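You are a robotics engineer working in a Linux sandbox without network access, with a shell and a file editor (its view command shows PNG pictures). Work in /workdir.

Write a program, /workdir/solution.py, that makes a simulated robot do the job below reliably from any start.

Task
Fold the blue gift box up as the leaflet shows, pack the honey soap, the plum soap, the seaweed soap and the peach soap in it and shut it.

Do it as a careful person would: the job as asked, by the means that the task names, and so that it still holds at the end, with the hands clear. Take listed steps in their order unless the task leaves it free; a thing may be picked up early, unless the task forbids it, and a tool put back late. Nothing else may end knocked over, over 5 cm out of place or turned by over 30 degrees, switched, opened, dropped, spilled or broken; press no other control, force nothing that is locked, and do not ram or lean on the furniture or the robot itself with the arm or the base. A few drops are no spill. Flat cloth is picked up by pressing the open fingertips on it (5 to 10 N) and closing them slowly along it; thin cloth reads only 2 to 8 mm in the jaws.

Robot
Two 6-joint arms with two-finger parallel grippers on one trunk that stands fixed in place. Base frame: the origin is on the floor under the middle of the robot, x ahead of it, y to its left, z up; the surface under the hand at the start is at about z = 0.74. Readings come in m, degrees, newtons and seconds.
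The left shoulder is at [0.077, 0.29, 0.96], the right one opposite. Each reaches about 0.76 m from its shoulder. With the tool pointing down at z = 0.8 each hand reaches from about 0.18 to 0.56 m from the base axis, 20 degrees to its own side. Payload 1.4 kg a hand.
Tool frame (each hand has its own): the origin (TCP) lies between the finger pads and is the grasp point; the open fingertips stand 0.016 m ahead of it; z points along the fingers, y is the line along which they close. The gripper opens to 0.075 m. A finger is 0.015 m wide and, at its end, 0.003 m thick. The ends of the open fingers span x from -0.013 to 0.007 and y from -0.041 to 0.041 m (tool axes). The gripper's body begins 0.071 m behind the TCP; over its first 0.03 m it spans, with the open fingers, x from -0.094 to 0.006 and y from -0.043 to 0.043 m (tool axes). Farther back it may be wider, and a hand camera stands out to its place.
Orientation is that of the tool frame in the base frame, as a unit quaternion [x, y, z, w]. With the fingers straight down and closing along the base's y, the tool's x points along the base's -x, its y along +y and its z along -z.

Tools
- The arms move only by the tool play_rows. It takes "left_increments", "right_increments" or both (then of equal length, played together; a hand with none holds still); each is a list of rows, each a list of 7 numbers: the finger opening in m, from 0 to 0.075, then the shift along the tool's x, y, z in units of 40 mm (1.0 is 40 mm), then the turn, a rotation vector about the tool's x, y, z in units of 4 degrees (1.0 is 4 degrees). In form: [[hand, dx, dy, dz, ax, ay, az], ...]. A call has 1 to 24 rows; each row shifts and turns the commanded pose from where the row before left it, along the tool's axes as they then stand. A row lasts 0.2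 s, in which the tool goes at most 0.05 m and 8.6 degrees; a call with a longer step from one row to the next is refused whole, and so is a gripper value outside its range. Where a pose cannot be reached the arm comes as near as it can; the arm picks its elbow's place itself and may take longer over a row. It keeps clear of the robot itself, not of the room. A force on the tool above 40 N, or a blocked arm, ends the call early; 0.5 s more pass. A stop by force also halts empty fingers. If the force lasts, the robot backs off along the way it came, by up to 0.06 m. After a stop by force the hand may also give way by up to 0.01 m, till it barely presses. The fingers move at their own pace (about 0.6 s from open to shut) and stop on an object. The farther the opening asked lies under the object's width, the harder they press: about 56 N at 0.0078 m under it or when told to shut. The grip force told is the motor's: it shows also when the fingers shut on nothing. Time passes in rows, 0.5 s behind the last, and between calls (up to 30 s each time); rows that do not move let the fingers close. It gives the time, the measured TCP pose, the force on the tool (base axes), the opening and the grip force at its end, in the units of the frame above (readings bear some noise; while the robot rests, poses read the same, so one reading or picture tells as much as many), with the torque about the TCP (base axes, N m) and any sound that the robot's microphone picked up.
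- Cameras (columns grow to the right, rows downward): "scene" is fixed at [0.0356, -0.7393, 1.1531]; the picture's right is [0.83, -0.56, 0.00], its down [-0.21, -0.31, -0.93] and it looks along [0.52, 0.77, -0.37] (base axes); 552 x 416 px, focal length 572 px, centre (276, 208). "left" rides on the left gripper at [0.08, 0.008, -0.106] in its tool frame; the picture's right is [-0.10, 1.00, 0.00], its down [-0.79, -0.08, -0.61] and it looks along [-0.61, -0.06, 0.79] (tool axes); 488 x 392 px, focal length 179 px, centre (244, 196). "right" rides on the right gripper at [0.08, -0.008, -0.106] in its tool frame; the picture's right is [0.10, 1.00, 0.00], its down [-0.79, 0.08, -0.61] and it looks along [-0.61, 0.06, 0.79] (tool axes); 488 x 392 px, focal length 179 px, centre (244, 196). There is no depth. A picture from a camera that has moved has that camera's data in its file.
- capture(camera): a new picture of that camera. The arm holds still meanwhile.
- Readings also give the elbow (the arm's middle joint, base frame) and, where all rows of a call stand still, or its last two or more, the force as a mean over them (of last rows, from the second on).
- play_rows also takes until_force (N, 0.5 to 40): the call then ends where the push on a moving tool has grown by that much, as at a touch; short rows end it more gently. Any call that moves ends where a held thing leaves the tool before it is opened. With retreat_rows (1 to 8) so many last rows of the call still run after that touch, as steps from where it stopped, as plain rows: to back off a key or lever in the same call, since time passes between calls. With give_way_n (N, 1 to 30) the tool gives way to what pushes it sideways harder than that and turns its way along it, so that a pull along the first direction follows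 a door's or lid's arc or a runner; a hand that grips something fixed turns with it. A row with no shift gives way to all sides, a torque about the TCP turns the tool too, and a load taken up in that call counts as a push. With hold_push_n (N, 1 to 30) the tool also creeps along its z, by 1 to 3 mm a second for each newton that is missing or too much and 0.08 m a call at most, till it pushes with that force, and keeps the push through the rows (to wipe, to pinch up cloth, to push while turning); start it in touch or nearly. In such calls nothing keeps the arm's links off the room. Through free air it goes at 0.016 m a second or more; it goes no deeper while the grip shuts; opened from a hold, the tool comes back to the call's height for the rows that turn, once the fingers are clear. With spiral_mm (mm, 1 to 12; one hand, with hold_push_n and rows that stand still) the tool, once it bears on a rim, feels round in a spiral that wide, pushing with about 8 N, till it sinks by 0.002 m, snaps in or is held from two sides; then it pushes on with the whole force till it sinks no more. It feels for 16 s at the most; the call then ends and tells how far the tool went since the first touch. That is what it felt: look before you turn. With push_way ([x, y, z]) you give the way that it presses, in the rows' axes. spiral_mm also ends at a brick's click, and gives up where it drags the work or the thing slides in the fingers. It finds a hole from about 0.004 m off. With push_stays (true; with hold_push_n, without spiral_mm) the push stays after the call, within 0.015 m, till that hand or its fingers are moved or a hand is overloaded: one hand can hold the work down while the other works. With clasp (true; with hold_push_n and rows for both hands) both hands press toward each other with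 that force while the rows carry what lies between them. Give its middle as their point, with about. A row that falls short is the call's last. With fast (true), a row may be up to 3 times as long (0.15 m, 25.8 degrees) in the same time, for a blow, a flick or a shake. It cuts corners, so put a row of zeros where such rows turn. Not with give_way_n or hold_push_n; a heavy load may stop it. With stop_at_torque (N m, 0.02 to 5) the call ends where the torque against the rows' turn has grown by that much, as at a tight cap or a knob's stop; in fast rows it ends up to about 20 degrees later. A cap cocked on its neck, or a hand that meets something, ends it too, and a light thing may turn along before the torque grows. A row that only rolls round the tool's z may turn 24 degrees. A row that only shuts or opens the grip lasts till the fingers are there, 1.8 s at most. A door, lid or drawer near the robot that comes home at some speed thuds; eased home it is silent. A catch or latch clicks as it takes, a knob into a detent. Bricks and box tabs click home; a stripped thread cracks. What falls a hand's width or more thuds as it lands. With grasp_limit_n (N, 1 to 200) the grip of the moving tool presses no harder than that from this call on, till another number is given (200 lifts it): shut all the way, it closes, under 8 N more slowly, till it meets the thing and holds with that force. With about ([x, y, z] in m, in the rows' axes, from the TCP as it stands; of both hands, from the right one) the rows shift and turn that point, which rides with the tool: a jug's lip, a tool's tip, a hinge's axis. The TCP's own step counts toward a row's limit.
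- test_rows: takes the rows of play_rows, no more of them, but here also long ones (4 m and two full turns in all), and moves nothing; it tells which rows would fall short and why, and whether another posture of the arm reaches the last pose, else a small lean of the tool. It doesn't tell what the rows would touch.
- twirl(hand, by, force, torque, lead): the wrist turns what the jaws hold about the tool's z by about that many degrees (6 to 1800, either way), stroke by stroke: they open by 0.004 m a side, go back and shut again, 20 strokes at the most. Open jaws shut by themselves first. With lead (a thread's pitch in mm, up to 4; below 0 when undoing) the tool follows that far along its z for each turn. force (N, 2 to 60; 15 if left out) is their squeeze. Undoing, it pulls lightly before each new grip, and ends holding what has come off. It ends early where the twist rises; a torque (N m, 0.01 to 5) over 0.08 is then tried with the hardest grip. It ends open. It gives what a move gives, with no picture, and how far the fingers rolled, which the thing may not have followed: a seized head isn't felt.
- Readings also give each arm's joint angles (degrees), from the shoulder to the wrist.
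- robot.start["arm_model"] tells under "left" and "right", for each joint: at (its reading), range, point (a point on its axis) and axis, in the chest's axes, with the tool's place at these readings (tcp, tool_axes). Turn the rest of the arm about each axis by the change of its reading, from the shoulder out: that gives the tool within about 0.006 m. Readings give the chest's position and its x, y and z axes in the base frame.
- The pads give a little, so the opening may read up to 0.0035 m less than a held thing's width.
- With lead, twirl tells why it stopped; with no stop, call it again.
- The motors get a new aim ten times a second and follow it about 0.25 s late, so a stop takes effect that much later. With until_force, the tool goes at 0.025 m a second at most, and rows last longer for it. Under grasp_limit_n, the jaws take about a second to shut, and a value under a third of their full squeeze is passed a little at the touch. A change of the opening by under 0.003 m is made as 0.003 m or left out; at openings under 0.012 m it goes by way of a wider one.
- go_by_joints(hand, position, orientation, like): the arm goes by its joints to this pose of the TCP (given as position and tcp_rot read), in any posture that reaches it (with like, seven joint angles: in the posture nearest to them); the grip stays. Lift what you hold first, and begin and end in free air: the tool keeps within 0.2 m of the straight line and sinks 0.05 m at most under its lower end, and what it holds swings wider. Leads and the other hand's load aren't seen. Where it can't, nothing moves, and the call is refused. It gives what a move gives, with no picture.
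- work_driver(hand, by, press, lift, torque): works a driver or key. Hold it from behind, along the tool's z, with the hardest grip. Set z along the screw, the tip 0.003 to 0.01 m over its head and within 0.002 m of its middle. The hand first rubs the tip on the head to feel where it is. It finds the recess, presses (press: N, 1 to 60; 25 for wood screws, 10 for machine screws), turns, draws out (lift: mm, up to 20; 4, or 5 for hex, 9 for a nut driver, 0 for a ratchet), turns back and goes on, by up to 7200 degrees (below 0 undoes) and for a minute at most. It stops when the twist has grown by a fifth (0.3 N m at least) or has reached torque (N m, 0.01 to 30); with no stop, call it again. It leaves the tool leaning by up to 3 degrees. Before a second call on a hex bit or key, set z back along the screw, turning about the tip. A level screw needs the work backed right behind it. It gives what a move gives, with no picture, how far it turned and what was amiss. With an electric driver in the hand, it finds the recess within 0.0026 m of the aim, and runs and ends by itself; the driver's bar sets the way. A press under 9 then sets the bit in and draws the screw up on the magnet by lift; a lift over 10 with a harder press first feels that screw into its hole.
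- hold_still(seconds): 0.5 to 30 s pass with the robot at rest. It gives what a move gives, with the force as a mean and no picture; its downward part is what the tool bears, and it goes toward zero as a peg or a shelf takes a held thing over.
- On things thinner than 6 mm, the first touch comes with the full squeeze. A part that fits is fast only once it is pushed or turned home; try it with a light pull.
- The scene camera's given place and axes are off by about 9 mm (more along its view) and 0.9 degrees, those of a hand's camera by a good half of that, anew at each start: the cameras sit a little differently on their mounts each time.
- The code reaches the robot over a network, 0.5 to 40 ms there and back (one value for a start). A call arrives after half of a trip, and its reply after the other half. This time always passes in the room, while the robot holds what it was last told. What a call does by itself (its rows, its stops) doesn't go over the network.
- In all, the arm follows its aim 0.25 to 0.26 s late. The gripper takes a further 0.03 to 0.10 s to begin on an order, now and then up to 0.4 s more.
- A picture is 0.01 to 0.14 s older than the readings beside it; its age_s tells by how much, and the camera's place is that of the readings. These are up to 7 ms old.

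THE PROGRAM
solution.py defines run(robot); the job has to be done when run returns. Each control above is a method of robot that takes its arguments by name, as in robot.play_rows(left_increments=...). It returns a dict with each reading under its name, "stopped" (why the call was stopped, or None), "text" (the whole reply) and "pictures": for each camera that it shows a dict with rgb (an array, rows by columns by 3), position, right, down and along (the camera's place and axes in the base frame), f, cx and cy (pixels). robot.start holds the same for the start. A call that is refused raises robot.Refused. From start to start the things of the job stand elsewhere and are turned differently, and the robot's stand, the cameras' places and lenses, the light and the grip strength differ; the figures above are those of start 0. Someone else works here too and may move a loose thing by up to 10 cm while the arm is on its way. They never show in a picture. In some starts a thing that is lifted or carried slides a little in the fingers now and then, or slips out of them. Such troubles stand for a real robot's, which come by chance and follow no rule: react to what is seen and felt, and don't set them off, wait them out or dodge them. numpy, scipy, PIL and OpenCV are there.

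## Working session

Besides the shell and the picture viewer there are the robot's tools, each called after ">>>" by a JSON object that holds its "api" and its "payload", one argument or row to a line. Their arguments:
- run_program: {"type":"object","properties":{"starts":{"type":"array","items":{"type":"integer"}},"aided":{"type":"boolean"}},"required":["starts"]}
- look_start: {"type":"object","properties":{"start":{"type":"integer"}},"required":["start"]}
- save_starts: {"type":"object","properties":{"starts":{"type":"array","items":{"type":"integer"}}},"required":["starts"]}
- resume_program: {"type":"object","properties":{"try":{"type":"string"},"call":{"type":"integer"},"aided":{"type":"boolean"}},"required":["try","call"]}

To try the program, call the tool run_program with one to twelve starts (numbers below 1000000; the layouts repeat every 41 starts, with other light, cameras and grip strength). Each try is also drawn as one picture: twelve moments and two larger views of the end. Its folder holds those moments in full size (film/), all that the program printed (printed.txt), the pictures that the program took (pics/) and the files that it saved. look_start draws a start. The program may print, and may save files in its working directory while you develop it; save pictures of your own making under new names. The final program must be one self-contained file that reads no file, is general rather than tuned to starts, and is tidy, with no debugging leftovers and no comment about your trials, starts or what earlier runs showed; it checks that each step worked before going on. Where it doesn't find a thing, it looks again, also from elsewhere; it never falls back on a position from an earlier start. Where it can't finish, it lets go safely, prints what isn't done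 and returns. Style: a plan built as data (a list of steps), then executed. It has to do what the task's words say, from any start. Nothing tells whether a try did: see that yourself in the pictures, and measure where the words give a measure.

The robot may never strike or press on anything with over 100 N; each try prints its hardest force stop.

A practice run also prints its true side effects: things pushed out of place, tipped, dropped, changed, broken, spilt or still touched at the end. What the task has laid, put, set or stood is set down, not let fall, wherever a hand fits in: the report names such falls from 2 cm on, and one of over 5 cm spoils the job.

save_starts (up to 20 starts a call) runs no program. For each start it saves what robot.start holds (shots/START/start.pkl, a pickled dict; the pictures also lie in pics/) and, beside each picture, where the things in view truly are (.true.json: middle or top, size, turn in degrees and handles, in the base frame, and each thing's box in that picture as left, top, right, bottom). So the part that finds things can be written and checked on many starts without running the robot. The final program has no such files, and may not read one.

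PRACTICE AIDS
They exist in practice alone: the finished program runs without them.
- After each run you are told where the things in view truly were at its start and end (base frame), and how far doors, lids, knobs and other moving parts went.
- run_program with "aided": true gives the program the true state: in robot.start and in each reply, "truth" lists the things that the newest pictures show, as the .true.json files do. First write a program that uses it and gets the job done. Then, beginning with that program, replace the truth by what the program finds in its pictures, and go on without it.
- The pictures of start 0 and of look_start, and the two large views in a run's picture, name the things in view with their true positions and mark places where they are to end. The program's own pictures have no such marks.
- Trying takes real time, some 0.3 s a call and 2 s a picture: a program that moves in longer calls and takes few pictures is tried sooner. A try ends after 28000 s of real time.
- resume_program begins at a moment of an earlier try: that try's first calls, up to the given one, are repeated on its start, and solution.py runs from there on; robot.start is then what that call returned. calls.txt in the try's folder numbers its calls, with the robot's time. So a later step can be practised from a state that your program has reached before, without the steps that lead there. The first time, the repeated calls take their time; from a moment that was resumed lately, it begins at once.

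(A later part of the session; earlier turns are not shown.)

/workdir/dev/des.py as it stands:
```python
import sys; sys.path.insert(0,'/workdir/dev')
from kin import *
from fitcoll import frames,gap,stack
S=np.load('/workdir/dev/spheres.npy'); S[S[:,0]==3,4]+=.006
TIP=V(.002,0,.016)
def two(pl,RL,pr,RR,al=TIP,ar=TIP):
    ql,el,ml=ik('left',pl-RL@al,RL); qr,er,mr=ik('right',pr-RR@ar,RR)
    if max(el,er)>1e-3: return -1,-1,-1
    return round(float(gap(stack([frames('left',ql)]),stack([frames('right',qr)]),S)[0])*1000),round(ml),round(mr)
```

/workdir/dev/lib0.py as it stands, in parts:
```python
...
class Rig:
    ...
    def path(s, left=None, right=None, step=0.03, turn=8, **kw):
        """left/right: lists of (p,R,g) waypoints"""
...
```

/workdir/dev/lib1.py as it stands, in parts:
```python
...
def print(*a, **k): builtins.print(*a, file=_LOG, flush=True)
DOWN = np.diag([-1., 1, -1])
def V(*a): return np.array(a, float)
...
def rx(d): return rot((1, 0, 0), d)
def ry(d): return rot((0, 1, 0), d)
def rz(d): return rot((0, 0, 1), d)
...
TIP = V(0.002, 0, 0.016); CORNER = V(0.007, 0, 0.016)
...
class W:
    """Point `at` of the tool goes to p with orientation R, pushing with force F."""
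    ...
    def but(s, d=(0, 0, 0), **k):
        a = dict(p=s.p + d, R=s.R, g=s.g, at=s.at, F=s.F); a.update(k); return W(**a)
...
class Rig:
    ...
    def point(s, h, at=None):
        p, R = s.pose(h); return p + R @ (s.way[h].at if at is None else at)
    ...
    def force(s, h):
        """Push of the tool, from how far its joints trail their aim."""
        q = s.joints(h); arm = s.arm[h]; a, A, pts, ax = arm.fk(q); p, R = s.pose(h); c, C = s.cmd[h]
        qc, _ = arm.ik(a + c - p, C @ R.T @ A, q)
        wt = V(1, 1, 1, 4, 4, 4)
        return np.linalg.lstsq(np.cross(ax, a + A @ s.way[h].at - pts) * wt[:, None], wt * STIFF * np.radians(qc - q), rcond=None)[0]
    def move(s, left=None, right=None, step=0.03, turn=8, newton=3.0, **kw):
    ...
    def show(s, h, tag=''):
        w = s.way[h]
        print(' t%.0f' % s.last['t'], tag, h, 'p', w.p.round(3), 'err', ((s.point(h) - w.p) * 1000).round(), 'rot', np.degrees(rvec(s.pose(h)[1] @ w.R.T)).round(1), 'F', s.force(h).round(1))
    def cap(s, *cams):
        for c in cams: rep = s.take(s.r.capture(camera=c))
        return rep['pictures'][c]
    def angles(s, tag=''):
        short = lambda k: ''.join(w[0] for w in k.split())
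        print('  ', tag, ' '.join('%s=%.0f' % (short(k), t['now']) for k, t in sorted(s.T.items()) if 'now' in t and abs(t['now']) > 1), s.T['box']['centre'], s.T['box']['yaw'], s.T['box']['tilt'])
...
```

>>> {"api": "run_program", "payload": {
  "starts": [1],
  "aided": true
}}

```text
start 1: the program ran to its end; ended at 10 s after 6 calls; force stops 0; side effects: gift box is still touched; picture: runs/021_start1/film.png
truly, at the start (base frame, m): blue gift box middle [0.444, 0.04, 0.75], turned -90.0 degrees; honey soap middle [0.33, 0.335, 0.758], turned -41.0 degrees; blue gift box inside top [0.448, 0.04, 0.751], turned -90.0 degrees; plum soap middle [0.526, -0.326, 0.758], turned 73.0 degrees; seaweed soap middle [0.388, 0.405, 0.758], turned 166.0 degrees; peach soap middle [0.44, -0.282, 0.758], turned 54.0 degrees; blue gift box left front ear middle [0.36, 0.158, 0.75], turned to -0.0 degrees (shut 90.0, open 0.0); blue gift box left wall top middle [0.444, 0.198, 0.75], turned to -0.0 degrees (shut 90.0, open 0.0); blue gift box left inner wall middle [0.444, 0.23, 0.75], turned to -0.0 degrees (shut 90.0, open 0.0); blue gift box left outer wall middle [0.444, 0.166, 0.75], turned to 0.0 degrees (shut 90.0, open 0.0); blue gift box front wall middle [0.358, 0.04, 0.75], turned to 0.0 degrees (shut 90.0, open 0.0); blue gift box right front ear middle [0.36, -0.078, 0.75], turned to -0.0 degrees (shut 90.0, open 0.0); blue gift box left back ear middle [0.528, 0.158, 0.75], turned to 0.0 degrees (shut 90.0, open 0.0); blue gift box right outer wall middle [0.444, -0.086, 0.75], turned to 0.0 degrees (shut 90.0, open 0.0); blue gift box back wall middle [0.53, 0.04, 0.75], turned to -0.0 degrees (shut 90.0, open 0.0); blue gift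 box right wall top middle [0.444, -0.118, 0.75], turned to -0.0 degrees (shut 90.0, open 0.0)
truly, at the end (base frame, m): blue gift box middle [0.444, 0.04, 0.75], turned -90.0 degrees; honey soap middle [0.33, 0.335, 0.758], turned -41.0 degrees; blue gift box inside top [0.448, 0.04, 0.751], turned -90.0 degrees; plum soap middle [0.526, -0.326, 0.758], turned 73.0 degrees; seaweed soap middle [0.388, 0.405, 0.758], turned 166.0 degrees; peach soap middle [0.44, -0.282, 0.758], turned 54.0 degrees; gift box work board middle [0.528, 0.04, 0.744], turned -90.0 degrees; blue gift box back wall middle [0.53, 0.04, 0.75], turned to 0.0 degrees (shut 90.0, open 0.0); blue gift box front wall middle [0.358, 0.04, 0.751], turned to 2.3 degrees (shut 90.0, open 0.0); blue gift box right front ear middle [0.36, -0.078, 0.751], turned to 0.0 degrees (shut 90.0, open 0.0); blue gift box right outer wall middle [0.444, -0.086, 0.75], turned to 0.0 degrees (shut 90.0, open 0.0); blue gift box right back ear middle [0.528, -0.078, 0.75], turned to 0.0 degrees (shut 90.0, open 0.0); blue gift box left back ear middle [0.528, 0.158, 0.75], turned to 0.0 degrees (shut 90.0, open 0.0); blue gift box left outer wall middle [0.444, 0.166, 0.75], turned to 0.0 degrees (shut 90.0, open 0.0); blue gift box lid middle [0.615, 0.04, 0.75], turned to -0.0 degrees (shut 90.0, open 0.0); blue gift box right wall top middle [0.444, -0.118, 0.75], turned to -0.0 degrees (shut 90.0, open 0.0)
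truly, parts that move: blue gift box left front ear turns from 90 (shut) to 0 (open) degrees: -0 at the start, -0 to -0 on the way, 0 at the end; blue gift box left wall top turns from 90 (shut) to 0 (open) degrees: -0 at the start, -0 to -0 on the way, -0 at the end; blue gift box left inner wall turns from 90 (shut) to 0 (open) degrees: -0 at the start, -0 to -0 on the way, -0 at the end; blue gift box left outer wall turns from 90 (shut) to 0 (open) degrees: 0 at the start, 0 to 0 on the way, 0 at the end; blue gift box front wall turns from 90 (shut) to 0 (open) degrees: 0 at the start, 0 to 2.3 on the way, 2.3 at the end; blue gift box right front ear turns from 90 (shut) to 0 (open) degrees: -0 at the start, -0 to -0 on the way, 0 at the end; blue gift box left back ear turns from 90 (shut) to 0 (open) degrees: 0 at the start, 0 to 0 on the way, 0 at the end; blue gift box right outer wall turns from 90 (shut) to 0 (open) degrees: 0 at the start, 0 to 0 on the way, 0 at the end
```

```bash
cd /workdir && cat $(ls -d runs/* | tail -1)/log.txt
```

```text
 t6  left p [0.469 0.02  0.751] err [3. 1. 5.] rot [ 0.1 -0.4 -0.1] F [  0.3  -1.3 -16.6]
 t6  right p [0.314 0.005 0.749] err [ 2. -3. -0.] rot [-0.2 -0.2 -0.3] F [-0.3  0.5 -6.4]
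 t8 pre right p [0.328 0.005 0.749] err [ 3. -3.  0.] rot [-0.8  0.3 -0.4] F [ 8.   1.  -7.1]
     [0.444, 0.04, 0.75] -90.0 0
 t10 60 right p [0.358 0.005 0.801] err [20. -0.  8.] rot [ 0.7 -3.6 -1.7] F [0.  0.1 0.1]
    fw=2 [0.444, 0.04, 0.75] -90.0 0
```

```bash
cd /workdir && cat > dev/e1.py <<'EOF'
def frame(g):
    b = g.T['box']; return V(b['centre'][0], b['centre'][1], 0.749), rz(b['yaw'] + 90)
FAST = dict(step=1, turn=90, newton=100)
def experiment(g):
    o, A = frame(g)
    def B(p, R, gr=0.0, at=TIP, F=(0, 0, 0)): return W(o + A @ V(*p), A @ R, gr, at, A @ V(*F))
    def rep(s, h='right', cam='scene'):
        g.cap(cam); g.show(h, s); g.angles()
    H = B((0.025, -0.02, 0.002), rx(-42) @ rz(-40) @ DOWN)
    at = V(0.006, -0.003, 0.016); Y = -0.035
    def RR(lean): return ry(lean) @ rx(28) @ rz(90) @ DOWN
    def arc(th, r, lean, P, N):
        c, s = math.cos(math.radians(th)), math.sin(math.radians(th))
        return B((-0.056 - r * c, Y, r * s), RR(lean), 0, at, (P * c + N * s, 0, -P * s + N * c))
    S = B((-0.130, Y, 0.0), RR(5), 0, at)
    g.move(left=[H.but((0, 0.03, 0.08)), H.but((0, 0, 0.015))], right=[S.but((-0.02, -0.05, 0.08)), S.but((0, 0, 0.015))])
    g.move(left=[H, H.but(F=(-2, 0, -16))], step=0.005)
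    for k in range(3):
        g.move(right=[S.but((-0.005, 0, 0.04)), S.but((0, 0, 0.012))]); g.move(right=[S, S.but(F=(0, 0, -6))], step=0.005)
        g.move(right=[B((-0.105, Y, -0.003), RR(5), 0, at, (2, 0, -6)), B((-0.1156, Y, 0), RR(5), 0, at, (7, 0, -3))], step=0.005); g.show('right')
        g.move(right=arc(50, 0.0596, 5, 5, 3), **FAST); rep('flick')
        g.move(right=[arc(50, 0.075, 5, 0, 0), arc(30, 0.09, 0, 0, 0)]); rep('rel')
        if g.T['front wall']['now'] > 14: break
    else: return
    g.move(right=[arc(8, 0.085, -35, 0, 0), arc(8, 0.05, -35, 0, 0), arc(20, 0.048, -35, 0, 1)]); 
    for top in (60, 75, 90, 105, 120, 135):
        g.move(right=[arc(th, 0.045, np.interp(th, (40, 100), (-35, -15)), 0, 3) for th in range(max(30, top - 45), top + 1, 15)]); rep('to %d' % top)
        g.move(right=[arc(th, 0.045, np.interp(th, (40, 100), (-35, -15)), 0, 0) for th in (top - 25, top - 50)]); rep('rel')
    g.cap('left', 'right')
EOF
cat dev/lib1.py dev/e1.py > solution.py
```

```text
(no output)
```

>>> {"api": "run_program", "payload": {
  "starts": [1],
  "aided": true
}}

```text
start 1: the program ran to its end; ended at 27 s after 23 calls; force stops 0; side effects: gift box is still touched; picture: runs/022_start1/film.png
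truly, at the start (base frame, m): blue gift box middle [0.444, 0.04, 0.75], turned -90.0 degrees; honey soap middle [0.33, 0.335, 0.758], turned -41.0 degrees; blue gift box inside top [0.448, 0.04, 0.751], turned -90.0 degrees; plum soap middle [0.526, -0.326, 0.758], turned 73.0 degrees; seaweed soap middle [0.388, 0.405, 0.758], turned 166.0 degrees; peach soap middle [0.44, -0.282, 0.758], turned 54.0 degrees; blue gift box left front ear middle [0.36, 0.158, 0.75], turned to -0.0 degrees (shut 90.0, open 0.0); blue gift box left wall top middle [0.444, 0.198, 0.75], turned to -0.0 degrees (shut 90.0, open 0.0); blue gift box left inner wall middle [0.444, 0.23, 0.75], turned to -0.0 degrees (shut 90.0, open 0.0); blue gift box left outer wall middle [0.444, 0.166, 0.75], turned to 0.0 degrees (shut 90.0, open 0.0); blue gift box front wall middle [0.358, 0.04, 0.75], turned to 0.0 degrees (shut 90.0, open 0.0); blue gift box right front ear middle [0.36, -0.078, 0.75], turned to -0.0 degrees (shut 90.0, open 0.0); blue gift box left back ear middle [0.528, 0.158, 0.75], turned to 0.0 degrees (shut 90.0, open 0.0); blue gift box right outer wall middle [0.444, -0.086, 0.75], turned to 0.0 degrees (shut 90.0, open 0.0); blue gift box back wall middle [0.53, 0.04, 0.75], turned to -0.0 degrees (shut 90.0, open 0.0); blue gift box right wall top middle [0.444, -0.118, 0.75], turned to -0.0 degrees (shut 90.0, open 0.0)
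truly, at the end (base frame, m): blue gift box middle [0.444, 0.04, 0.75], turned -90.0 degrees; honey soap middle [0.33, 0.335, 0.758], turned -41.0 degrees; blue gift box inside top [0.448, 0.04, 0.751], turned -90.0 degrees; plum soap middle [0.526, -0.326, 0.758], turned 73.0 degrees; seaweed soap middle [0.388, 0.405, 0.758], turned 166.0 degrees; peach soap middle [0.44, -0.282, 0.758], turned 54.0 degrees; gift box work board middle [0.528, 0.04, 0.744], turned -90.0 degrees; blue gift box back wall middle [0.531, 0.04, 0.75], turned to 0.0 degrees (shut 90.0, open 0.0); blue gift box front wall middle [0.359, 0.04, 0.75], turned to -0.0 degrees (shut 90.0, open 0.0); blue gift box right front ear middle [0.36, -0.078, 0.75], turned to 0.0 degrees (shut 90.0, open 0.0); blue gift box right outer wall middle [0.445, -0.086, 0.75], turned to 0.0 degrees (shut 90.0, open 0.0); blue gift box right back ear middle [0.529, -0.078, 0.75], turned to 0.0 degrees (shut 90.0, open 0.0); blue gift box left back ear middle [0.529, 0.158, 0.75], turned to 0.0 degrees (shut 90.0, open 0.0); blue gift box left outer wall middle [0.444, 0.166, 0.75], turned to 0.0 degrees (shut 90.0, open 0.0); blue gift box lid middle [0.615, 0.04, 0.75], turned to -0.0 degrees (shut 90.0, open 0.0); blue gift box right wall top middle [0.445, -0.118, 0.75], turned to -0.0 degrees (shut 90.0, open 0.0)
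truly, parts that move: blue gift box left front ear turns from 90 (shut) to 0 (open) degrees: -0 at the start, -0 to -0 on the way, 0 at the end; blue gift box left wall top turns from 90 (shut) to 0 (open) degrees: -0 at the start, -0 to -0 on the way, -0 at the end; blue gift box left inner wall turns from 90 (shut) to 0 (open) degrees: -0 at the start, -0 to -0 on the way, -0 at the end; blue gift box left outer wall turns from 90 (shut) to 0 (open) degrees: 0 at the start, 0 to 0 on the way, 0 at the end; blue gift box front wall turns from 90 (shut) to 0 (open) degrees: 0 at the start, 0 to 0 on the way, -0 at the end; blue gift box right front ear turns from 90 (shut) to 0 (open) degrees: -0 at the start, -0 to -0 on the way, 0 at the end; blue gift box left back ear turns from 90 (shut) to 0 (open) degrees: 0 at the start, 0 to 0 on the way, 0 at the end; blue gift box right outer wall turns from 90 (shut) to 0 (open) degrees: 0 at the start, 0 to 0 on the way, 0 at the end
```

```bash
cd /workdir && cat $(ls -d runs/* | tail -1)/log.txt
```

```text
 t11  right p [0.328 0.005 0.749] err [ 3. -2.  1.] rot [-0.6 -0.1 -0.6] F [ 6.9  0.9 -4.1]
 t12 flick right p [0.35  0.005 0.795] err [31. -2.  4.] rot [ 0.8 -5.3 -1.4] F [ 1.6  0.5 -1.1]
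     [0.444, 0.04, 0.75] -90.0 0
 t13 rel right p [0.31  0.005 0.794] err [ 1. -1. -1.] rot [-0.   0.1  0.2] F [-0.1 -0.1  0.6]
     [0.444, 0.04, 0.75] -90.0 0
 t18  right p [0.328 0.005 0.749] err [ 3. -4.  0.] rot [-1.  -0.3 -0.7] F [ 6.7  1.1 -3.9]
 t19 flick right p [0.35  0.005 0.795] err [28. -1.  1.] rot [ 0.4 -5.2 -1.3] F [ 1.5 -0.2  0.4]
     [0.444, 0.04, 0.75] -90.0 0
 t20 rel right p [0.31  0.005 0.794] err [-2. -1.  1.] rot [-0.1  0.2  0.1] F [ 0.5  0.6 -1.4]
     [0.444, 0.04, 0.75] -90.0 0
 t25  right p [0.328 0.005 0.749] err [ 3. -4.  1.] rot [-0.3  0.3 -0.4] F [ 7.   0.9 -4.2]
 t26 flick right p [0.35  0.005 0.795] err [29. -1.  2.] rot [ 0.6 -4.8 -1.4] F [ 1.7  0.1 -0.4]
     [0.444, 0.04, 0.75] -90.0 0
 t27 rel right p [0.31  0.005 0.794] err [ 1. -1. -0.] rot [0.1 0.4 0.1] F [ 0.1  0.1 -0. ]
     [0.444, 0.04, 0.75] -90.0 0
```

```bash
cd /workdir && python3 - <<'EOF'
import sys; sys.path.insert(0,'/workdir/dev')
from des import *
o=V(.444,.04,.749)
for yaw in (-40,-20):
  RL=rx(-48)@rz(yaw)@DOWN
  print([((l,r,y),two(o+V(.005,-.04,0),RL,o+V(-.125,-.05,0),ry(l)@rx(r)@rz(y)@DOWN)) for l,r,y in ((5,28,90),(-8,28,90),(0,5,90),(0,12,90),(10,15,135),(10,25,135),(15,15,160),(25,15,160),(20,25,160),(15,0,45),(15,20,45))])
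EOF
```

```text
[((5, 28, 90), (57, 45, 61)), ((-8, 28, 90), (84, 45, 49)), ((0, 5, 90), (32, 45, 51)), ((0, 12, 90), (43, 45, 59)), ((10, 15, 135), (58, 45, 32)), ((10, 25, 135), (82, 45, 31)), ((15, 15, 160), (66, 45, 4)), ((25, 15, 160), (35, 45, 0)), ((20, 25, 160), (65, 45, 2)), ((15, 0, 45), (-18, 45, 24)), ((15, 20, 45), (14, 45, 48))]
[((5, 28, 90), (68, 44, 61)), ((-8, 28, 90), (82, 44, 49)), ((0, 5, 90), (29, 44, 51)), ((0, 12, 90), (43, 44, 59)), ((10, 15, 135), (69, 44, 32)), ((10, 25, 135), (93, 44, 31)), ((15, 15, 160), (79, 44, 4)), ((25, 15, 160), (52, 44, 0)), ((20, 25, 160), (82, 44, 2)), ((15, 0, 45), (-9, 44, 24)), ((15, 20, 45), (28, 44, 48))]
```

```bash
cd /workdir && cat > dev/e1.py <<'EOF'
def frame(g):
    b = g.T['box']; return V(b['centre'][0], b['centre'][1], 0.749), rz(b['yaw'] + 90)
def experiment(g):
    o, A = frame(g)
    def B(p, R, gr=0.0, at=TIP, F=(0, 0, 0)): return W(o + A @ V(*p), A @ R, gr, at, A @ V(*F))
    H = B((0.0, -0.04, 0.002), rx(-48) @ rz(-20) @ DOWN); Y = -0.05
    g.move(left=[H.but((0, 0.03, 0.08)), H.but((0, 0, 0.015))], right=B((-0.14, -0.1, 0.08), rx(25) @ rz(90) @ DOWN))
    g.move(left=[H, H.but(F=(-2, 0, -18))], step=0.005)
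    for l, r, y, P, gr in ((5, 28, 90, 7, 0), (5, 28, 90, 4, 0), (5, 28, 90, 11, 0), (-6, 28, 90, 7, 0), (-12, 28, 90, 7, 0), (0, 8, 90, 7, 0), (-6, 8, 90, 7, 0), (6, 8, 90, 7, 0), (0, 8, 90, 11, 0),
                       (10, 15, 135, 7, 0), (0, 15, 135, 7, 0), (20, 15, 135, 7, 0), (15, 15, 152, 7, 0), (24, 15, 150, 7, 0), (15, 15, 152, 11, 0), (-8, 20, 90, 7, .04), (-14, 20, 90, 7, .04), (-8, 8, 90, 7, .04)):
        R = ry(l) @ rx(r) @ rz(y) @ DOWN
        cs = [V(x, yy, 0.016) for x in (-0.003, 0.007) for yy in ((-0.003, 0.003) if not gr else (gr / 2, gr / 2 + 0.003))]
        at = min(cs, key=lambda c: (R @ c) @ V(-0.5, 0, 1))
        def arc(th, rr, P, N):
            c, s = math.cos(math.radians(th)), math.sin(math.radians(th))
            return B((-0.056 - rr * c, Y, rr * s), R, gr, at, (P * c + N * s, 0, -P * s + N * c))
        S = B((-0.130, Y, 0.0), R, gr, at)
        g.move(right=[S.but((-0.005, 0, 0.03)), S.but((0, 0, 0.012))]); g.move(right=[S, S.but(F=(0, 0, -6))], step=0.005); z0 = g.point('right')[2]
        g.move(right=[B((-0.105, Y, -0.003), R, gr, at, (2, 0, -6)), B((-0.1156, Y, 0), R, gr, at, (P, 0, -4))], step=0.005); p1 = g.point('right') - o
        out = []
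        for th in (7, 13):
            g.move(right=arc(th, 0.0596, P, 0.15 * th), newton=2); g.cap('scene'); out.append((g.T['front wall']['now'], ((g.point('right') - o) * 1000).round()[[0, 2]].tolist(), g.force('right').round(1)[[0, 2]].tolist()))
        print((l, r, y, P, gr), round(z0, 4), (p1 * 1000).round(), out)
        g.move(right=arc(13, 0.08, 0, 0)); g.cap('scene')
        if g.T['front wall']['now'] > 1.5: print('set', g.T['front wall']['now'])
        if abs(g.T['box']['yaw'] + 90) > 1: print(g.T['box'])
        o, A = frame(g)
EOF
cat dev/lib1.py dev/e1.py > solution.py
```

```text
(no output)
```

>>> {"api": "run_program", "payload": {
  "starts": [1],
  "aided": true
}}

```text
start 1: the program ran to its end; ended at 156 s after 164 calls; force stops 0; side effects: gift box is still touched; picture: runs/023_start1/film.png
truly, at the start (base frame, m): blue gift box middle [0.444, 0.04, 0.75], turned -90.0 degrees; honey soap middle [0.33, 0.335, 0.758], turned -41.0 degrees; blue gift box inside top [0.448, 0.04, 0.751], turned -90.0 degrees; plum soap middle [0.526, -0.326, 0.758], turned 73.0 degrees; seaweed soap middle [0.388, 0.405, 0.758], turned 166.0 degrees; peach soap middle [0.44, -0.282, 0.758], turned 54.0 degrees; blue gift box left front ear middle [0.36, 0.158, 0.75], turned to -0.0 degrees (shut 90.0, open 0.0); blue gift box left wall top middle [0.444, 0.198, 0.75], turned to -0.0 degrees (shut 90.0, open 0.0); blue gift box left inner wall middle [0.444, 0.23, 0.75], turned to -0.0 degrees (shut 90.0, open 0.0); blue gift box left outer wall middle [0.444, 0.166, 0.75], turned to 0.0 degrees (shut 90.0, open 0.0); blue gift box front wall middle [0.358, 0.04, 0.75], turned to 0.0 degrees (shut 90.0, open 0.0); blue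 gift box right front ear middle [0.36, -0.078, 0.75], turned to -0.0 degrees (shut 90.0, open 0.0); blue gift box left back ear middle [0.528, 0.158, 0.75], turned to 0.0 degrees (shut 90.0, open 0.0); blue gift box right outer wall middle [0.444, -0.086, 0.75], turned to 0.0 degrees (shut 90.0, open 0.0); blue gift box back wall middle [0.53, 0.04, 0.75], turned to -0.0 degrees (shut 90.0, open 0.0); blue gift box right wall top middle [0.444, -0.118, 0.75], turned to -0.0 degrees (shut 90.0, open 0.0)
truly, at the end (base frame, m): blue gift box middle [0.445, 0.04, 0.75], turned -90.0 degrees; honey soap middle [0.33, 0.335, 0.758], turned -41.0 degrees; blue gift box inside top [0.449, 0.04, 0.751], turned -90.0 degrees; plum soap middle [0.526, -0.326, 0.758], turned 73.0 degrees; seaweed soap middle [0.388, 0.405, 0.758], turned 166.0 degrees; peach soap middle [0.44, -0.282, 0.758], turned 54.0 degrees; blue gift box front wall middle [0.36, 0.04, 0.75], turned to 0.0 degrees (shut 90.0, open 0.0); gift box work board middle [0.528, 0.04, 0.744], turned -90.0 degrees; blue gift box back wall middle [0.531, 0.04, 0.75], turned to 0.0 degrees (shut 90.0, open 0.0); blue gift box right front ear middle [0.361, -0.078, 0.75], turned to 0.0 degrees (shut 90.0, open 0.0); blue gift box right outer wall middle [0.446, -0.086, 0.75], turned to 0.0 degrees (shut 90.0, open 0.0); blue gift box right back ear middle [0.53, -0.078, 0.75], turned to 0.0 degrees (shut 90.0, open 0.0); blue gift box right wall top middle [0.446, -0.118, 0.75], turned to -0.0 degrees (shut 90.0, open 0.0); blue gift box left outer wall middle [0.445, 0.166, 0.75], turned to 0.0 degrees (shut 90.0, open 0.0); blue gift box left back ear middle [0.529, 0.159, 0.75], turned to 0.0 degrees (shut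 90.0, open 0.0); blue gift box lid middle [0.616, 0.041, 0.75], turned to -0.0 degrees (shut 90.0, open 0.0)
truly, parts that move: blue gift box left front ear turns from 90 (shut) to 0 (open) degrees: -0 at the start, -0 to -0 on the way, 0 at the end; blue gift box left wall top turns from 90 (shut) to 0 (open) degrees: -0 at the start, -0 to -0 on the way, -0 at the end; blue gift box left inner wall turns from 90 (shut) to 0 (open) degrees: -0 at the start, -0 to -0 on the way, -0 at the end; blue gift box left outer wall turns from 90 (shut) to 0 (open) degrees: 0 at the start, 0 to 0 on the way, 0 at the end; blue gift box front wall turns from 90 (shut) to 0 (open) degrees: 0 at the start, 0 to 10.5 on the way, 0 at the end; blue gift box right front ear turns from 90 (shut) to 0 (open) degrees: -0 at the start, -0 to -0 on the way, 0 at the end; blue gift box left back ear turns from 90 (shut) to 0 (open) degrees: 0 at the start, 0 to 0 on the way, 0 at the end; blue gift box right outer wall turns from 90 (shut) to 0 (open) degrees: 0 at the start, 0 to 0 on the way, 0 at the end
```

```bash
cd /workdir && cat $(ls -d runs/* | tail -1)/log.txt
```

```text
(5, 28, 90, 7, 0) 0.7482 [-113.  -54.    0.] [(1.9, [-113.0, 3.0], [6.5, 2.3]), (9.8, [-112.0, 11.0], [6.8, 1.2])]
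(5, 28, 90, 4, 0) 0.7484 [-114.  -54.    0.] [(3.6, [-114.0, 5.0], [3.7, 1.7]), (8.1, [-113.0, 9.0], [3.7, 3.4])]
(5, 28, 90, 11, 0) 0.7485 [-112.  -53.    0.] [(2.5, [-111.0, 4.0], [10.4, 1.4]), (8.7, [-110.0, 10.0], [10.4, 1.1])]
(-6, 28, 90, 7, 0) 0.7473 [-113.  -55.   -1.] [(3.7, [-112.0, 4.0], [5.7, 2.8]), (0.4, [-70.0, 31.0], [1.1, 1.0])]
(-12, 28, 90, 7, 0) 0.7465 [-113.  -53.   -2.] [(6.4, [-112.0, 6.0], [5.8, 2.0]), (0.2, [-69.0, 39.0], [1.3, -0.7])]
(0, 8, 90, 7, 0) 0.7483 [-113.  -49.   -0.] [(3.8, [-112.0, 4.0], [6.5, 1.8]), (0.0, [-89.0, 14.0], [3.0, 3.0])]
(-6, 8, 90, 7, 0) 0.7476 [-113.  -50.   -1.] [(3.8, [-112.0, 4.0], [6.0, 2.5]), (0.0, [-80.0, 22.0], [1.7, 1.6])]
(6, 8, 90, 7, 0) 0.7491 [-113.  -51.    0.] [(3.1, [-112.0, 4.0], [6.5, 1.7]), (8.4, [-112.0, 10.0], [6.8, 2.2])]
(0, 8, 90, 11, 0) 0.7486 [-112.  -51.   -0.] [(3.0, [-112.0, 4.0], [10.2, 1.7]), (9.0, [-111.0, 10.0], [10.3, 1.5])]
(10, 15, 135, 7, 0) 0.7481 [-113.  -52.   -0.] [(3.4, [-113.0, 4.0], [6.2, 2.3]), (10.5, [-111.0, 12.0], [6.7, 1.5])]
(0, 15, 135, 7, 0) 0.747 [-113.  -53.   -1.] [(1.2, [-72.0, 26.0], [0.7, 0.4]), (1.2, [-70.0, 31.0], [-0.1, 1.6])]
(20, 15, 135, 7, 0) 0.7495 [-113.  -53.    1.] [(2.3, [-113.0, 4.0], [6.9, 1.4]), (9.4, [-112.0, 12.0], [6.8, 1.1])]
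(15, 15, 152, 7, 0) 0.7488 [-113.  -53.    1.] [(3.6, [-113.0, 5.0], [6.5, 1.4]), (0.4, [-71.0, 26.0], [1.2, -0.4])]
(24, 15, 150, 7, 0) 0.7503 [-114.  -53.    1.] [(0.0, [-74.0, 12.0], [1.4, 0.8]), (0.0, [-65.0, 20.0], [0.3, 1.0])]
(15, 15, 152, 11, 0) 0.7489 [-112.  -55.    1.] [(1.6, [-111.0, 3.0], [10.1, 1.9]), (0.0, [-36.0, 40.0], [1.2, -1.3])]
(-8, 20, 90, 7, 0.04) 0.7479 [-113.  -55.   -0.] [(3.8, [-113.0, 4.0], [6.0, 2.2]), (0.0, [-72.0, 28.0], [1.6, 0.1])]
(-14, 20, 90, 7, 0.04) 0.7474 [-113.  -52.   -1.] [(0.0, [-73.0, 28.0], [1.9, -1.6]), (0.0, [-69.0, 34.0], [0.6, 0.1])]
(-8, 8, 90, 7, 0.04) 0.7482 [-113.  -52.   -0.] [(3.9, [-113.0, 5.0], [6.4, 1.6]), (0.0, [-73.0, 26.0], [1.2, 0.2])]
```

```bash
cd /workdir && python3 - <<'EOF'
import sys; sys.path.insert(0,'/workdir/dev')
from des import *
o=V(.444,.04,.749)
RL=rx(-48)@rz(-20)@DOWN
print([((l,r,y),two(o+V(.0,-.04,0),RL,o+V(-.105,-.05,.035),ry(l)@rx(r)@rz(y)@DOWN)) for l,r,y in ((15,28,90),(25,28,90),(35,28,90),(35,35,90),(30,20,90),(30,25,120),(40,25,120))])
EOF
cat > dev/e1.py <<'EOF'
def frame(g):
    b = g.T['box']; return V(b['centre'][0], b['centre'][1], 0.749), rz(b['yaw'] + 90)
def experiment(g):
    o, A = frame(g)
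    def B(p, R, gr=0.0, at=TIP, F=(0, 0, 0)): return W(o + A @ V(*p), A @ R, gr, at, A @ V(*F))
    H = B((0.0, -0.04, 0.002), rx(-48) @ rz(-20) @ DOWN); Y = -0.05
    g.move(left=[H.but((0, 0.03, 0.08)), H.but((0, 0, 0.015))], right=B((-0.14, -0.1, 0.08), rx(25) @ rz(90) @ DOWN))
    g.move(left=[H, H.but(F=(-2, 0, -18))], step=0.005)
    at = V(0.006, -0.003, 0.016)
    def RR(lean): return ry(lean) @ rx(28) @ rz(90) @ DOWN
    def arc(th, rr, lean, P, N):
        c, s = math.cos(math.radians(th)), math.sin(math.radians(th))
        return B((-0.056 - rr * c, Y, rr * s), RR(lean), 0, at, (P * c + N * s, 0, -P * s + N * c))
    def rep(s, h='right', cam='scene'):
        g.cap(cam); g.show(h, s); g.angles()
    for l0, l1 in ((8, 30), (15, 25), (5, 20)):
        S = B((-0.130, Y, 0.0), RR(l0), 0, at); P = 7
        g.move(right=[S.but((-0.005, 0, 0.03)), S.but((0, 0, 0.012))]); g.move(right=[S, S.but(F=(0, 0, -6))], step=0.005)
        g.move(right=[B((-0.105, Y, -0.003), RR(l0), 0, at, (2, 0, -6)), B((-0.1156, Y, 0), RR(l0), 0, at, (P, 0, -4))], step=0.005)
        g.move(right=[arc(th, 0.0596, l0 + (l1 - l0) * th / 40, P, min(3, 0.25 * th)) for th in (10, 20, 30, 40)], newton=4); rep('up')
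        g.move(right=[arc(40, 0.08, l1, 0, 0), arc(30, 0.09, 0, 0, 0)]); rep('rel')
        if g.T['front wall']['now'] > 9: break
    else: return
    g.move(right=[arc(5, 0.085, -35, 0, 0), arc(3, 0.048, -35, 0, 0), arc(20, 0.048, -35, 0, 1)]); 
    for top in (60, 75, 90, 105, 120, 135):
        g.move(right=[arc(th, 0.045, np.interp(th, (40, 100), (-35, -15)), 0, 3) for th in range(max(30, top - 45), top + 1, 15)]); rep('to %d' % top)
        g.move(right=[arc(th, 0.045, np.interp(th, (40, 100), (-35, -15)), 0, 0) for th in (top - 25, top - 50)]); rep('rel')
    g.cap('left', 'right')
EOF
cat dev/lib1.py dev/e1.py > solution.py
```

```text
[((15, 28, 90), (44, 45, 50)), ((25, 28, 90), (25, 45, 36)), ((35, 28, 90), (8, 45, 21)), ((35, 35, 90), (20, 45, 30)), ((30, 20, 90), (8, 45, 20)), ((30, 25, 120), (46, 45, 29)), ((40, 25, 120), (26, 45, 13))]
```

>>> {"api": "run_program", "payload": {
  "starts": [1],
  "aided": true
}}

```text
start 1: the program ran to its end; ended at 49 s after 50 calls; force stops 0; side effects: gift box is still touched; gift box front is still touched; picture: runs/024_start1/film.png
truly, at the start (base frame, m): blue gift box middle [0.444, 0.04, 0.75], turned -90.0 degrees; honey soap middle [0.33, 0.335, 0.758], turned -41.0 degrees; blue gift box inside top [0.448, 0.04, 0.751], turned -90.0 degrees; plum soap middle [0.526, -0.326, 0.758], turned 73.0 degrees; seaweed soap middle [0.388, 0.405, 0.758], turned 166.0 degrees; peach soap middle [0.44, -0.282, 0.758], turned 54.0 degrees; blue gift box left front ear middle [0.36, 0.158, 0.75], turned to -0.0 degrees (shut 90.0, open 0.0); blue gift box left wall top middle [0.444, 0.198, 0.75], turned to -0.0 degrees (shut 90.0, open 0.0); blue gift box left inner wall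 middle [0.444, 0.23, 0.75], turned to -0.0 degrees (shut 90.0, open 0.0); blue gift box left outer wall middle [0.444, 0.166, 0.75], turned to 0.0 degrees (shut 90.0, open 0.0); blue gift box front wall middle [0.358, 0.04, 0.75], turned to 0.0 degrees (shut 90.0, open 0.0); blue gift box right front ear middle [0.36, -0.078, 0.75], turned to -0.0 degrees (shut 90.0, open 0.0); blue gift box left back ear middle [0.528, 0.158, 0.75], turned to 0.0 degrees (shut 90.0, open 0.0); blue gift box right outer wall middle [0.444, -0.086, 0.75], turned to 0.0 degrees (shut 90.0, open 0.0); blue gift box back wall middle [0.53, 0.04, 0.75], turned to -0.0 degrees (shut 90.0, open 0.0); blue gift box right wall top middle [0.444, -0.118, 0.75], turned to -0.0 degrees (shut 90.0, open 0.0)
truly, at the end (base frame, m): blue gift box middle [0.444, 0.04, 0.75], turned -90.0 degrees; honey soap middle [0.33, 0.335, 0.758], turned -41.0 degrees; blue gift box inside top [0.448, 0.04, 0.751], turned -90.0 degrees; plum soap middle [0.526, -0.326, 0.758], turned 73.0 degrees; seaweed soap middle [0.388, 0.405, 0.758], turned 166.0 degrees; peach soap middle [0.44, -0.282, 0.758], turned 54.0 degrees; blue gift box front wall middle [0.385, 0.04, 0.779], turned to 83.1 degrees (shut 90.0, open 0.0); blue gift box right front ear middle [0.385, -0.078, 0.778], turned to -0.1 degrees (shut 90.0, open 0.0); gift box work board middle [0.528, 0.04, 0.744], turned -90.0 degrees; blue gift box back wall middle [0.53, 0.04, 0.75], turned to 0.0 degrees (shut 90.0, open 0.0); blue gift box right outer wall middle [0.444, -0.086, 0.75], turned to 0.0 degrees (shut 90.0, open 0.0); blue gift box right back ear middle [0.529, -0.078, 0.75], turned to 0.0 degrees (shut 90.0, open 0.0); blue gift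 box right wall top middle [0.444, -0.118, 0.75], turned to -0.0 degrees (shut 90.0, open 0.0); blue gift box left outer wall middle [0.444, 0.166, 0.75], turned to 0.0 degrees (shut 90.0, open 0.0); blue gift box left back ear middle [0.528, 0.158, 0.75], turned to 0.0 degrees (shut 90.0, open 0.0); blue gift box lid middle [0.615, 0.04, 0.75], turned to -0.0 degrees (shut 90.0, open 0.0)
truly, parts that move: blue gift box left front ear turns from 90 (shut) to 0 (open) degrees: -0 at the start, -0.1 to -0 on the way, -0.1 at the end; blue gift box left wall top turns from 90 (shut) to 0 (open) degrees: -0 at the start, -0 to -0 on the way, -0 at the end; blue gift box left inner wall turns from 90 (shut) to 0 (open) degrees: -0 at the start, -0 to -0 on the way, -0 at the end; blue gift box left outer wall turns from 90 (shut) to 0 (open) degrees: 0 at the start, 0 to 0 on the way, 0 at the end; blue gift box front wall turns from 90 (shut) to 0 (open) degrees: 0 at the start, 0 to 137 on the way, 83.1 at the end; blue gift box right front ear turns from 90 (shut) to 0 (open) degrees: -0 at the start, -0.1 to -0 on the way, -0.1 at the end; blue gift box left back ear turns from 90 (shut) to 0 (open) degrees: 0 at the start, 0 to 0 on the way, 0 at the end; blue gift box right outer wall turns from 90 (shut) to 0 (open) degrees: 0 at the start, 0 to 0 on the way, 0 at the end
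```

```bash
cd /workdir && cat $(ls -d runs/* | tail -1)/log.txt
```

```text
 t13 up right p [ 0.342 -0.01   0.787] err [50.  3. -6.] rot [  1.9 -11.5   0.3] F [ 0.   0.1 -0.5]
     [0.444, 0.04, 0.75] -90.0 0
 t15 rel right p [ 0.31  -0.01   0.794] err [ 1. -0. -1.] rot [ 0.3  0.  -0.2] F [-0.2 -0.3  0.6]
     [0.444, 0.04, 0.75] -90.0 0
 t22 up right p [ 0.342 -0.01   0.787] err [53.  6.  1.] rot [  3.1 -11.4  -0.2] F [ 0.2 -0.2 -1.6]
    fw=2 [0.444, 0.04, 0.75] -90.0 0
 t24 rel right p [ 0.31  -0.01   0.794] err [-0.  1. -0.] rot [0.2 0.5 0.1] F [ 0.2 -0.1  0.1]
    fw=2 [0.444, 0.04, 0.75] -90.0 0
 t30 up right p [ 0.342 -0.01   0.787] err [ 5. -2.  4.] rot [-0.2 -1.2 -0.1] F [ 6.4  1.1 -4.1]
    fw=45 [0.444, 0.04, 0.75] -90.0 0
 t32 rel right p [ 0.31  -0.01   0.794] err [ 2. -1. -1.] rot [-0.   0.3  0.2] F [-0.1 -0.1  0.6]
    fw=18 [0.444, 0.04, 0.75] -90.0 0
 t35 to 60 right p [ 0.366 -0.01   0.788] err [ 6. -0.  4.] rot [ 0.3 -1.4 -0.6] F [1.7 0.2 1.1]
    fw=67 [0.444, 0.04, 0.75] -90.0 0
 t36 rel right p [ 0.344 -0.01   0.757] err [1. 4. 2.] rot [ 0.5 -0.3  0.1] F [-0.1 -0.4  0.1]
    fw=31 [0.444, 0.04, 0.75] -90.0 0
 t38 to 75 right p [ 0.376 -0.01   0.792] err [2. 2. 1.] rot [ 0.6 -0.9 -0. ] F [ 1.4 -1.   2.3]
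    fw=76 [0.444, 0.04, 0.75] -90.0 0
 t39 rel right p [ 0.347 -0.01   0.768] err [-1.  2.  1.] rot [0.1 0.3 0.3] F [ 0.7  0.1 -0.5]
    fw=37 [0.444, 0.04, 0.75] -90.0 0
 t40 to 90 right p [ 0.388 -0.01   0.794] err [5. 1. 3.] rot [ 0.  -1.1 -0.4] F [ 2.6  0.3 -0.6]
    fw=93 [0.444, 0.04, 0.75] -90.0 0
 t42 rel right p [ 0.354 -0.01   0.778] err [0. 2. 3.] rot [ 0.4  0.1 -0.1] F [ 1.8  0.8 -2.1]
    fw=48 [0.444, 0.04, 0.75] -90.0 0
 t43 to 105 right p [ 0.4   -0.01   0.792] err [6. 0. 4.] rot [ 0.3 -1.8 -0.7] F [ 1.9  0.1 -1. ]
    fw=108 [0.444, 0.04, 0.75] -90.0 0
 t44 rel right p [ 0.362 -0.01   0.786] err [-1. -3. -3.] rot [-0.3  0.5 -0. ] F [-0.4 -0.2  1.1]
    fw=57 [0.444, 0.04, 0.75] -90.0 0
 t46 to 120 right p [ 0.41  -0.01   0.788] err [ 5. -3.  3.] rot [ 0.1 -1.6 -0.5] F [ 1.9  0.4 -2.1]
    fw=120 [0.444, 0.04, 0.75] -90.0 0
 t47 rel right p [ 0.373 -0.01   0.791] err [-0. -2. -3.] rot [-0.4  1.1  0.2] F [-0.4 -0.3  1.6]
    fw=70 [0.444, 0.04, 0.75] -90.0 0
 t48 to 135 right p [ 0.42  -0.01   0.781] err [ 5. -1.  0.] rot [-0.1 -1.1 -0.6] F [ 0.7 -0.2 -0.9]
    fw=137 [0.444, 0.04, 0.75] -90.0 0
 t49 rel right p [ 0.384 -0.01   0.794] err [-0. -1. -5.] rot [-0.2  0.7  0.3] F [-1.3 -1.1  3.1]
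    fw=83 [0.444, 0.04, 0.75] -90.0 0
```

```bash
cd /workdir
cat > dev/e1.py <<'EOF'
def frame(g):
    b = g.T['box']; return V(b['centre'][0], b['centre'][1], 0.749), rz(b['yaw'] + 90)
def experiment(g):
    o, A = frame(g)
    def B(p, R, gr=0.0, at=TIP, F=(0, 0, 0)): return W(o + A @ V(*p), A @ R, gr, at, A @ V(*F))
    H = B((0.0, 0.0, 0.002), rx(-40) @ rz(-20) @ DOWN)
    g.move(left=[H.but((0, 0.03, 0.08)), H.but((0, 0, 0.015))], right=B((0, -0.235, 0.08), DOWN))
    g.move(left=[H, H.but(F=(0, -2, -18))], step=0.005)
    for l, fol, r, y, P in ((5, 0, 0, 0, 4), (5, 0, 0, 0, 7), (5, 0, 25, 0, 4), (5, 0, 25, 0, 7), (12, 0, 0, 0, 4), (12, 0, 25, 0, 4), (20, 0, 25, 0, 4), (5, .7, 25, 0, 4), (5, .7, 0, 0, 4), (5, 0, 25, 0, 2.5), (-3, 0, 25, 0, 4), (5, 0, -12, 0, 4),
                       (10, 0, 0, -45, 4), (18, 0, 0, -45, 4), (26, 0, 0, -45, 4), (18, 0, 15, -45, 4), (18, 0, 0, -45, 7), (12, .6, 0, -45, 4), (18, 0, 0, -80, 4), (26, 0, 0, -80, 4), (15, 0, 10, 40, 4)):
        def RR(th): return rx(-l - fol * th) @ ry(-r) @ rz(y) @ DOWN
        R = RR(0)
        at = min([V(x, yy, 0.016) for x in (-0.003, 0.007) for yy in (-0.003, 0.003)], key=lambda c: (R @ c) @ V(0, -0.5, 1))
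        def arc(th, rr, P, N):
            c, s = math.cos(math.radians(th)), math.sin(math.radians(th))
            return B((0, -0.158 - rr * c, rr * s), RR(th), 0, at, (0, P * c + N * s, -P * s + N * c))
        S = B((0, -0.234, 0.0), R, 0, at)
        try:
            g.move(right=[S.but((0, -0.005, 0.03)), S.but((0, 0, 0.012))]); g.move(right=[S, S.but(F=(0, 0, -5))], step=0.005); z0 = g.point('right')[2]
            g.move(right=[B((0, -0.209, -0.003), R, 0, at, (0, 1, -5)), B((0, -0.2195, 0), R, 0, at, (0, P, -3))], step=0.005); p1 = g.point('right') - o
            out = []
            for th in range(6, 31, 4):
                g.move(right=arc(th, 0.0615, P, 1.5), newton=2); p = g.point('right') - o
                if math.hypot(p[1] + 0.158, p[2]) < 0.052: break
                out.append(round(p[2] * 1000))
            else: out.append('held')
            g.move(right=arc(th, 0.085, 0, 0)); g.cap('right')
            print((l, fol, r, y, P), round(z0, 4), (p1[1:] * 1000).round(), out, [g.T['right ' + k]['now'] for k in ('outer wall', 'wall top', 'inner wall')])
        except Short as e: print('short', e); g.move(right=B((0, -0.235, 0.08), DOWN))
EOF
cat dev/lib1.py dev/e1.py > solution.py
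```

```text
(no output)
```

>>> {"api": "run_program", "payload": {
  "starts": [1],
  "aided": true
}}

```text
start 1: the program ran to its end; ended at 232 s after 222 calls; force stops 0; side effects: gift box is still touched; picture: runs/025_start1/film.png
truly, at the start (base frame, m): blue gift box middle [0.444, 0.04, 0.75], turned -90.0 degrees; honey soap middle [0.33, 0.335, 0.758], turned -41.0 degrees; blue gift box inside top [0.448, 0.04, 0.751], turned -90.0 degrees; plum soap middle [0.526, -0.326, 0.758], turned 73.0 degrees; seaweed soap middle [0.388, 0.405, 0.758], turned 166.0 degrees; peach soap middle [0.44, -0.282, 0.758], turned 54.0 degrees; blue gift box left front ear middle [0.36, 0.158, 0.75], turned to -0.0 degrees (shut 90.0, open 0.0); blue gift box left wall top middle [0.444, 0.198, 0.75], turned to -0.0 degrees (shut 90.0, open 0.0); blue gift box left inner wall middle [0.444, 0.23, 0.75], turned to -0.0 degrees (shut 90.0, open 0.0); blue gift box left outer wall middle [0.444, 0.166, 0.75], turned to 0.0 degrees (shut 90.0, open 0.0); blue gift box front wall middle [0.358, 0.04, 0.75], turned to 0.0 degrees (shut 90.0, open 0.0); blue gift box right front ear middle [0.36, -0.078, 0.75], turned to -0.0 degrees (shut 90.0, open 0.0); blue gift box left back ear middle [0.528, 0.158, 0.75], turned to 0.0 degrees (shut 90.0, open 0.0); blue gift box right outer wall middle [0.444, -0.086, 0.75], turned to 0.0 degrees (shut 90.0, open 0.0); blue gift box back wall middle [0.53, 0.04, 0.75], turned to -0.0 degrees (shut 90.0, open 0.0); blue gift box right wall top middle [0.444, -0.118, 0.75], turned to -0.0 degrees (shut 90.0, open 0.0)
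truly, at the end (base frame, m): blue gift box middle [0.444, 0.04, 0.75], turned -90.0 degrees; honey soap middle [0.33, 0.335, 0.758], turned -41.0 degrees; blue gift box inside top [0.448, 0.04, 0.751], turned -90.0 degrees; plum soap middle [0.526, -0.326, 0.758], turned 73.0 degrees; seaweed soap middle [0.388, 0.405, 0.758], turned 166.0 degrees; peach soap middle [0.402, -0.236, 0.758], turned 53.0 degrees; blue gift box right inner wall middle [0.444, -0.15, 0.75], turned to -0.1 degrees (shut 90.0, open 0.0); gift box work board middle [0.528, 0.04, 0.744], turned -90.0 degrees; blue gift box back wall middle [0.53, 0.04, 0.75], turned to 0.0 degrees (shut 90.0, open 0.0); blue gift box right wall top middle [0.444, -0.118, 0.75], turned to -0.2 degrees (shut 90.0, open 0.0); blue gift box front wall middle [0.358, 0.04, 0.75], turned to 0.0 degrees (shut 90.0, open 0.0); blue gift box left outer wall middle [0.444, 0.166, 0.75], turned to 0.0 degrees (shut 90.0, open 0.0); blue gift box right outer wall middle [0.444, -0.086, 0.75], turned to 0.2 degrees (shut 90.0, open 0.0); blue gift box left back ear middle [0.528, 0.158, 0.75], turned to 0.0 degrees (shut 90.0, open 0.0); blue gift box left front ear middle [0.359, 0.158, 0.75], turned to 0.0 degrees (shut 90.0, open 0.0); blue gift box left wall top middle [0.444, 0.198, 0.75], turned to -0.0 degrees (shut 90.0, open 0.0)
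truly, parts that move: blue gift box left front ear turns from 90 (shut) to 0 (open) degrees: -0 at the start, -0 to -0 on the way, 0 at the end; blue gift box left wall top turns from 90 (shut) to 0 (open) degrees: -0 at the start, -0 to -0 on the way, -0 at the end; blue gift box left inner wall turns from 90 (shut) to 0 (open) degrees: -0 at the start, -0 to -0 on the way, -0 at the end; blue gift box left outer wall turns from 90 (shut) to 0 (open) degrees: 0 at the start, 0 to 0 on the way, 0 at the end; blue gift box front wall turns from 90 (shut) to 0 (open) degrees: 0 at the start, 0 to 0 on the way, 0 at the end; blue gift box right front ear turns from 90 (shut) to 0 (open) degrees: -0 at the start, -0 to -0 on the way, 0 at the end; blue gift box left back ear turns from 90 (shut) to 0 (open) degrees: 0 at the start, 0 to 0 on the way, 0 at the end; blue gift box right outer wall turns from 90 (shut) to 0 (open) degrees: 0 at the start, 0 to 4.3 on the way, 0.2 at the end
```

```bash
cd /workdir && cat $(ls -d runs/* | tail -1)/log.txt
```

```text
(5, 0, 0, 0, 4) 0.7481 [-216.   -1.] [4] [-0.0, 0.8, 0.9]
(5, 0, 0, 0, 7) 0.748 [-216.   -0.] [5, 8, 11, 14, 18, 24, 25, 'held'] [0.0, -0.0, 0.1]
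(5, 0, 25, 0, 4) 0.7441 [-217.   -4.] [3, 8, 11, 15, 19, 22, 25, 'held'] [0.1, -0.1, 0.0]
(5, 0, 25, 0, 7) 0.744 [-215.   -4.] [] [0.0, -0.0, 0.0]
(12, 0, 0, 0, 4) 0.7478 [-217.   -1.] [2, 6, 11, 14, 18] [-0.0, 0.1, 0.3]
(12, 0, 25, 0, 4) 0.7441 [-217.   -5.] [2, 6, 11, 13, 18, 22, 24, 'held'] [0.1, -0.2, -0.0]
(20, 0, 25, 0, 4) 0.743 [-218.   -5.] [1, 7, 10, 15, 17, 21, 25, 'held'] [0.3, -0.3, -0.3]
(5, 0.7, 25, 0, 4) 0.7443 [-217.   -4.] [3, 10, 15, 18] [0.5, -0.5, -0.5]
(5, 0.7, 0, 0, 4) 0.7481 [-217.   -0.] [7, 12, 16, 20, 24, 28] [0.6, -0.6, -0.6]
(5, 0, 25, 0, 2.5) 0.7442 [-222.   -4.] [] [0.7, -0.2, -0.3]
(-3, 0, 25, 0, 4) 0.7448 [-216.   -3.] [2, 8, 12, 15, 19, 23, 26, 'held'] [0.0, -0.0, 0.1]
(5, 0, -12, 0, 4) 0.7501 [-217.    2.] [5, 8, 13, 16, 19, 23, 27, 'held'] [0.0, -0.1, 0.1]
(10, 0, 0, -45, 4) 0.7478 [-218.   -0.] [4, 8, 12, 17, 21, 24, 27, 'held'] [0.0, -0.1, 0.1]
(18, 0, 0, -45, 4) 0.7473 [-217.   -1.] [5, 8, 12, 16, 18, 23, 26, 'held'] [0.5, -0.5, -0.5]
(26, 0, 0, -45, 4) 0.7464 [-218.   -2.] [] [0.5, -0.5, -0.5]
(18, 0, 15, -45, 4) 0.7451 [-217.   -3.] [] [0.2, 0.9, 0.8]
(18, 0, 0, -45, 7) 0.7472 [-216.   -1.] [4, 8, 10, 17, 19, 20, 26, 'held'] [0.0, -0.1, 0.0]
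(12, 0.6, 0, -45, 4) 0.7476 [-217.   -1.] [7, 14, 18, 21, 25, 29, 31, 'held'] [0.2, -0.2, -0.1]
(18, 0, 0, -80, 4) 0.747 [-218.   -2.] [4, 9, 13, 17, 21, 26, 28, 'held'] [0.6, -0.6, -0.6]
(26, 0, 0, -80, 4) 0.7462 [-219.   -3.] [3, 8, 12, 17, 20, 23, 30, 'held'] [0.2, -0.3, -0.2]
(15, 0, 10, 40, 4) 0.7449 [-221.   -4.] [5, 8, 12, 16, 19, 23, 26, 'held'] [0.2, -0.2, -0.1]
```

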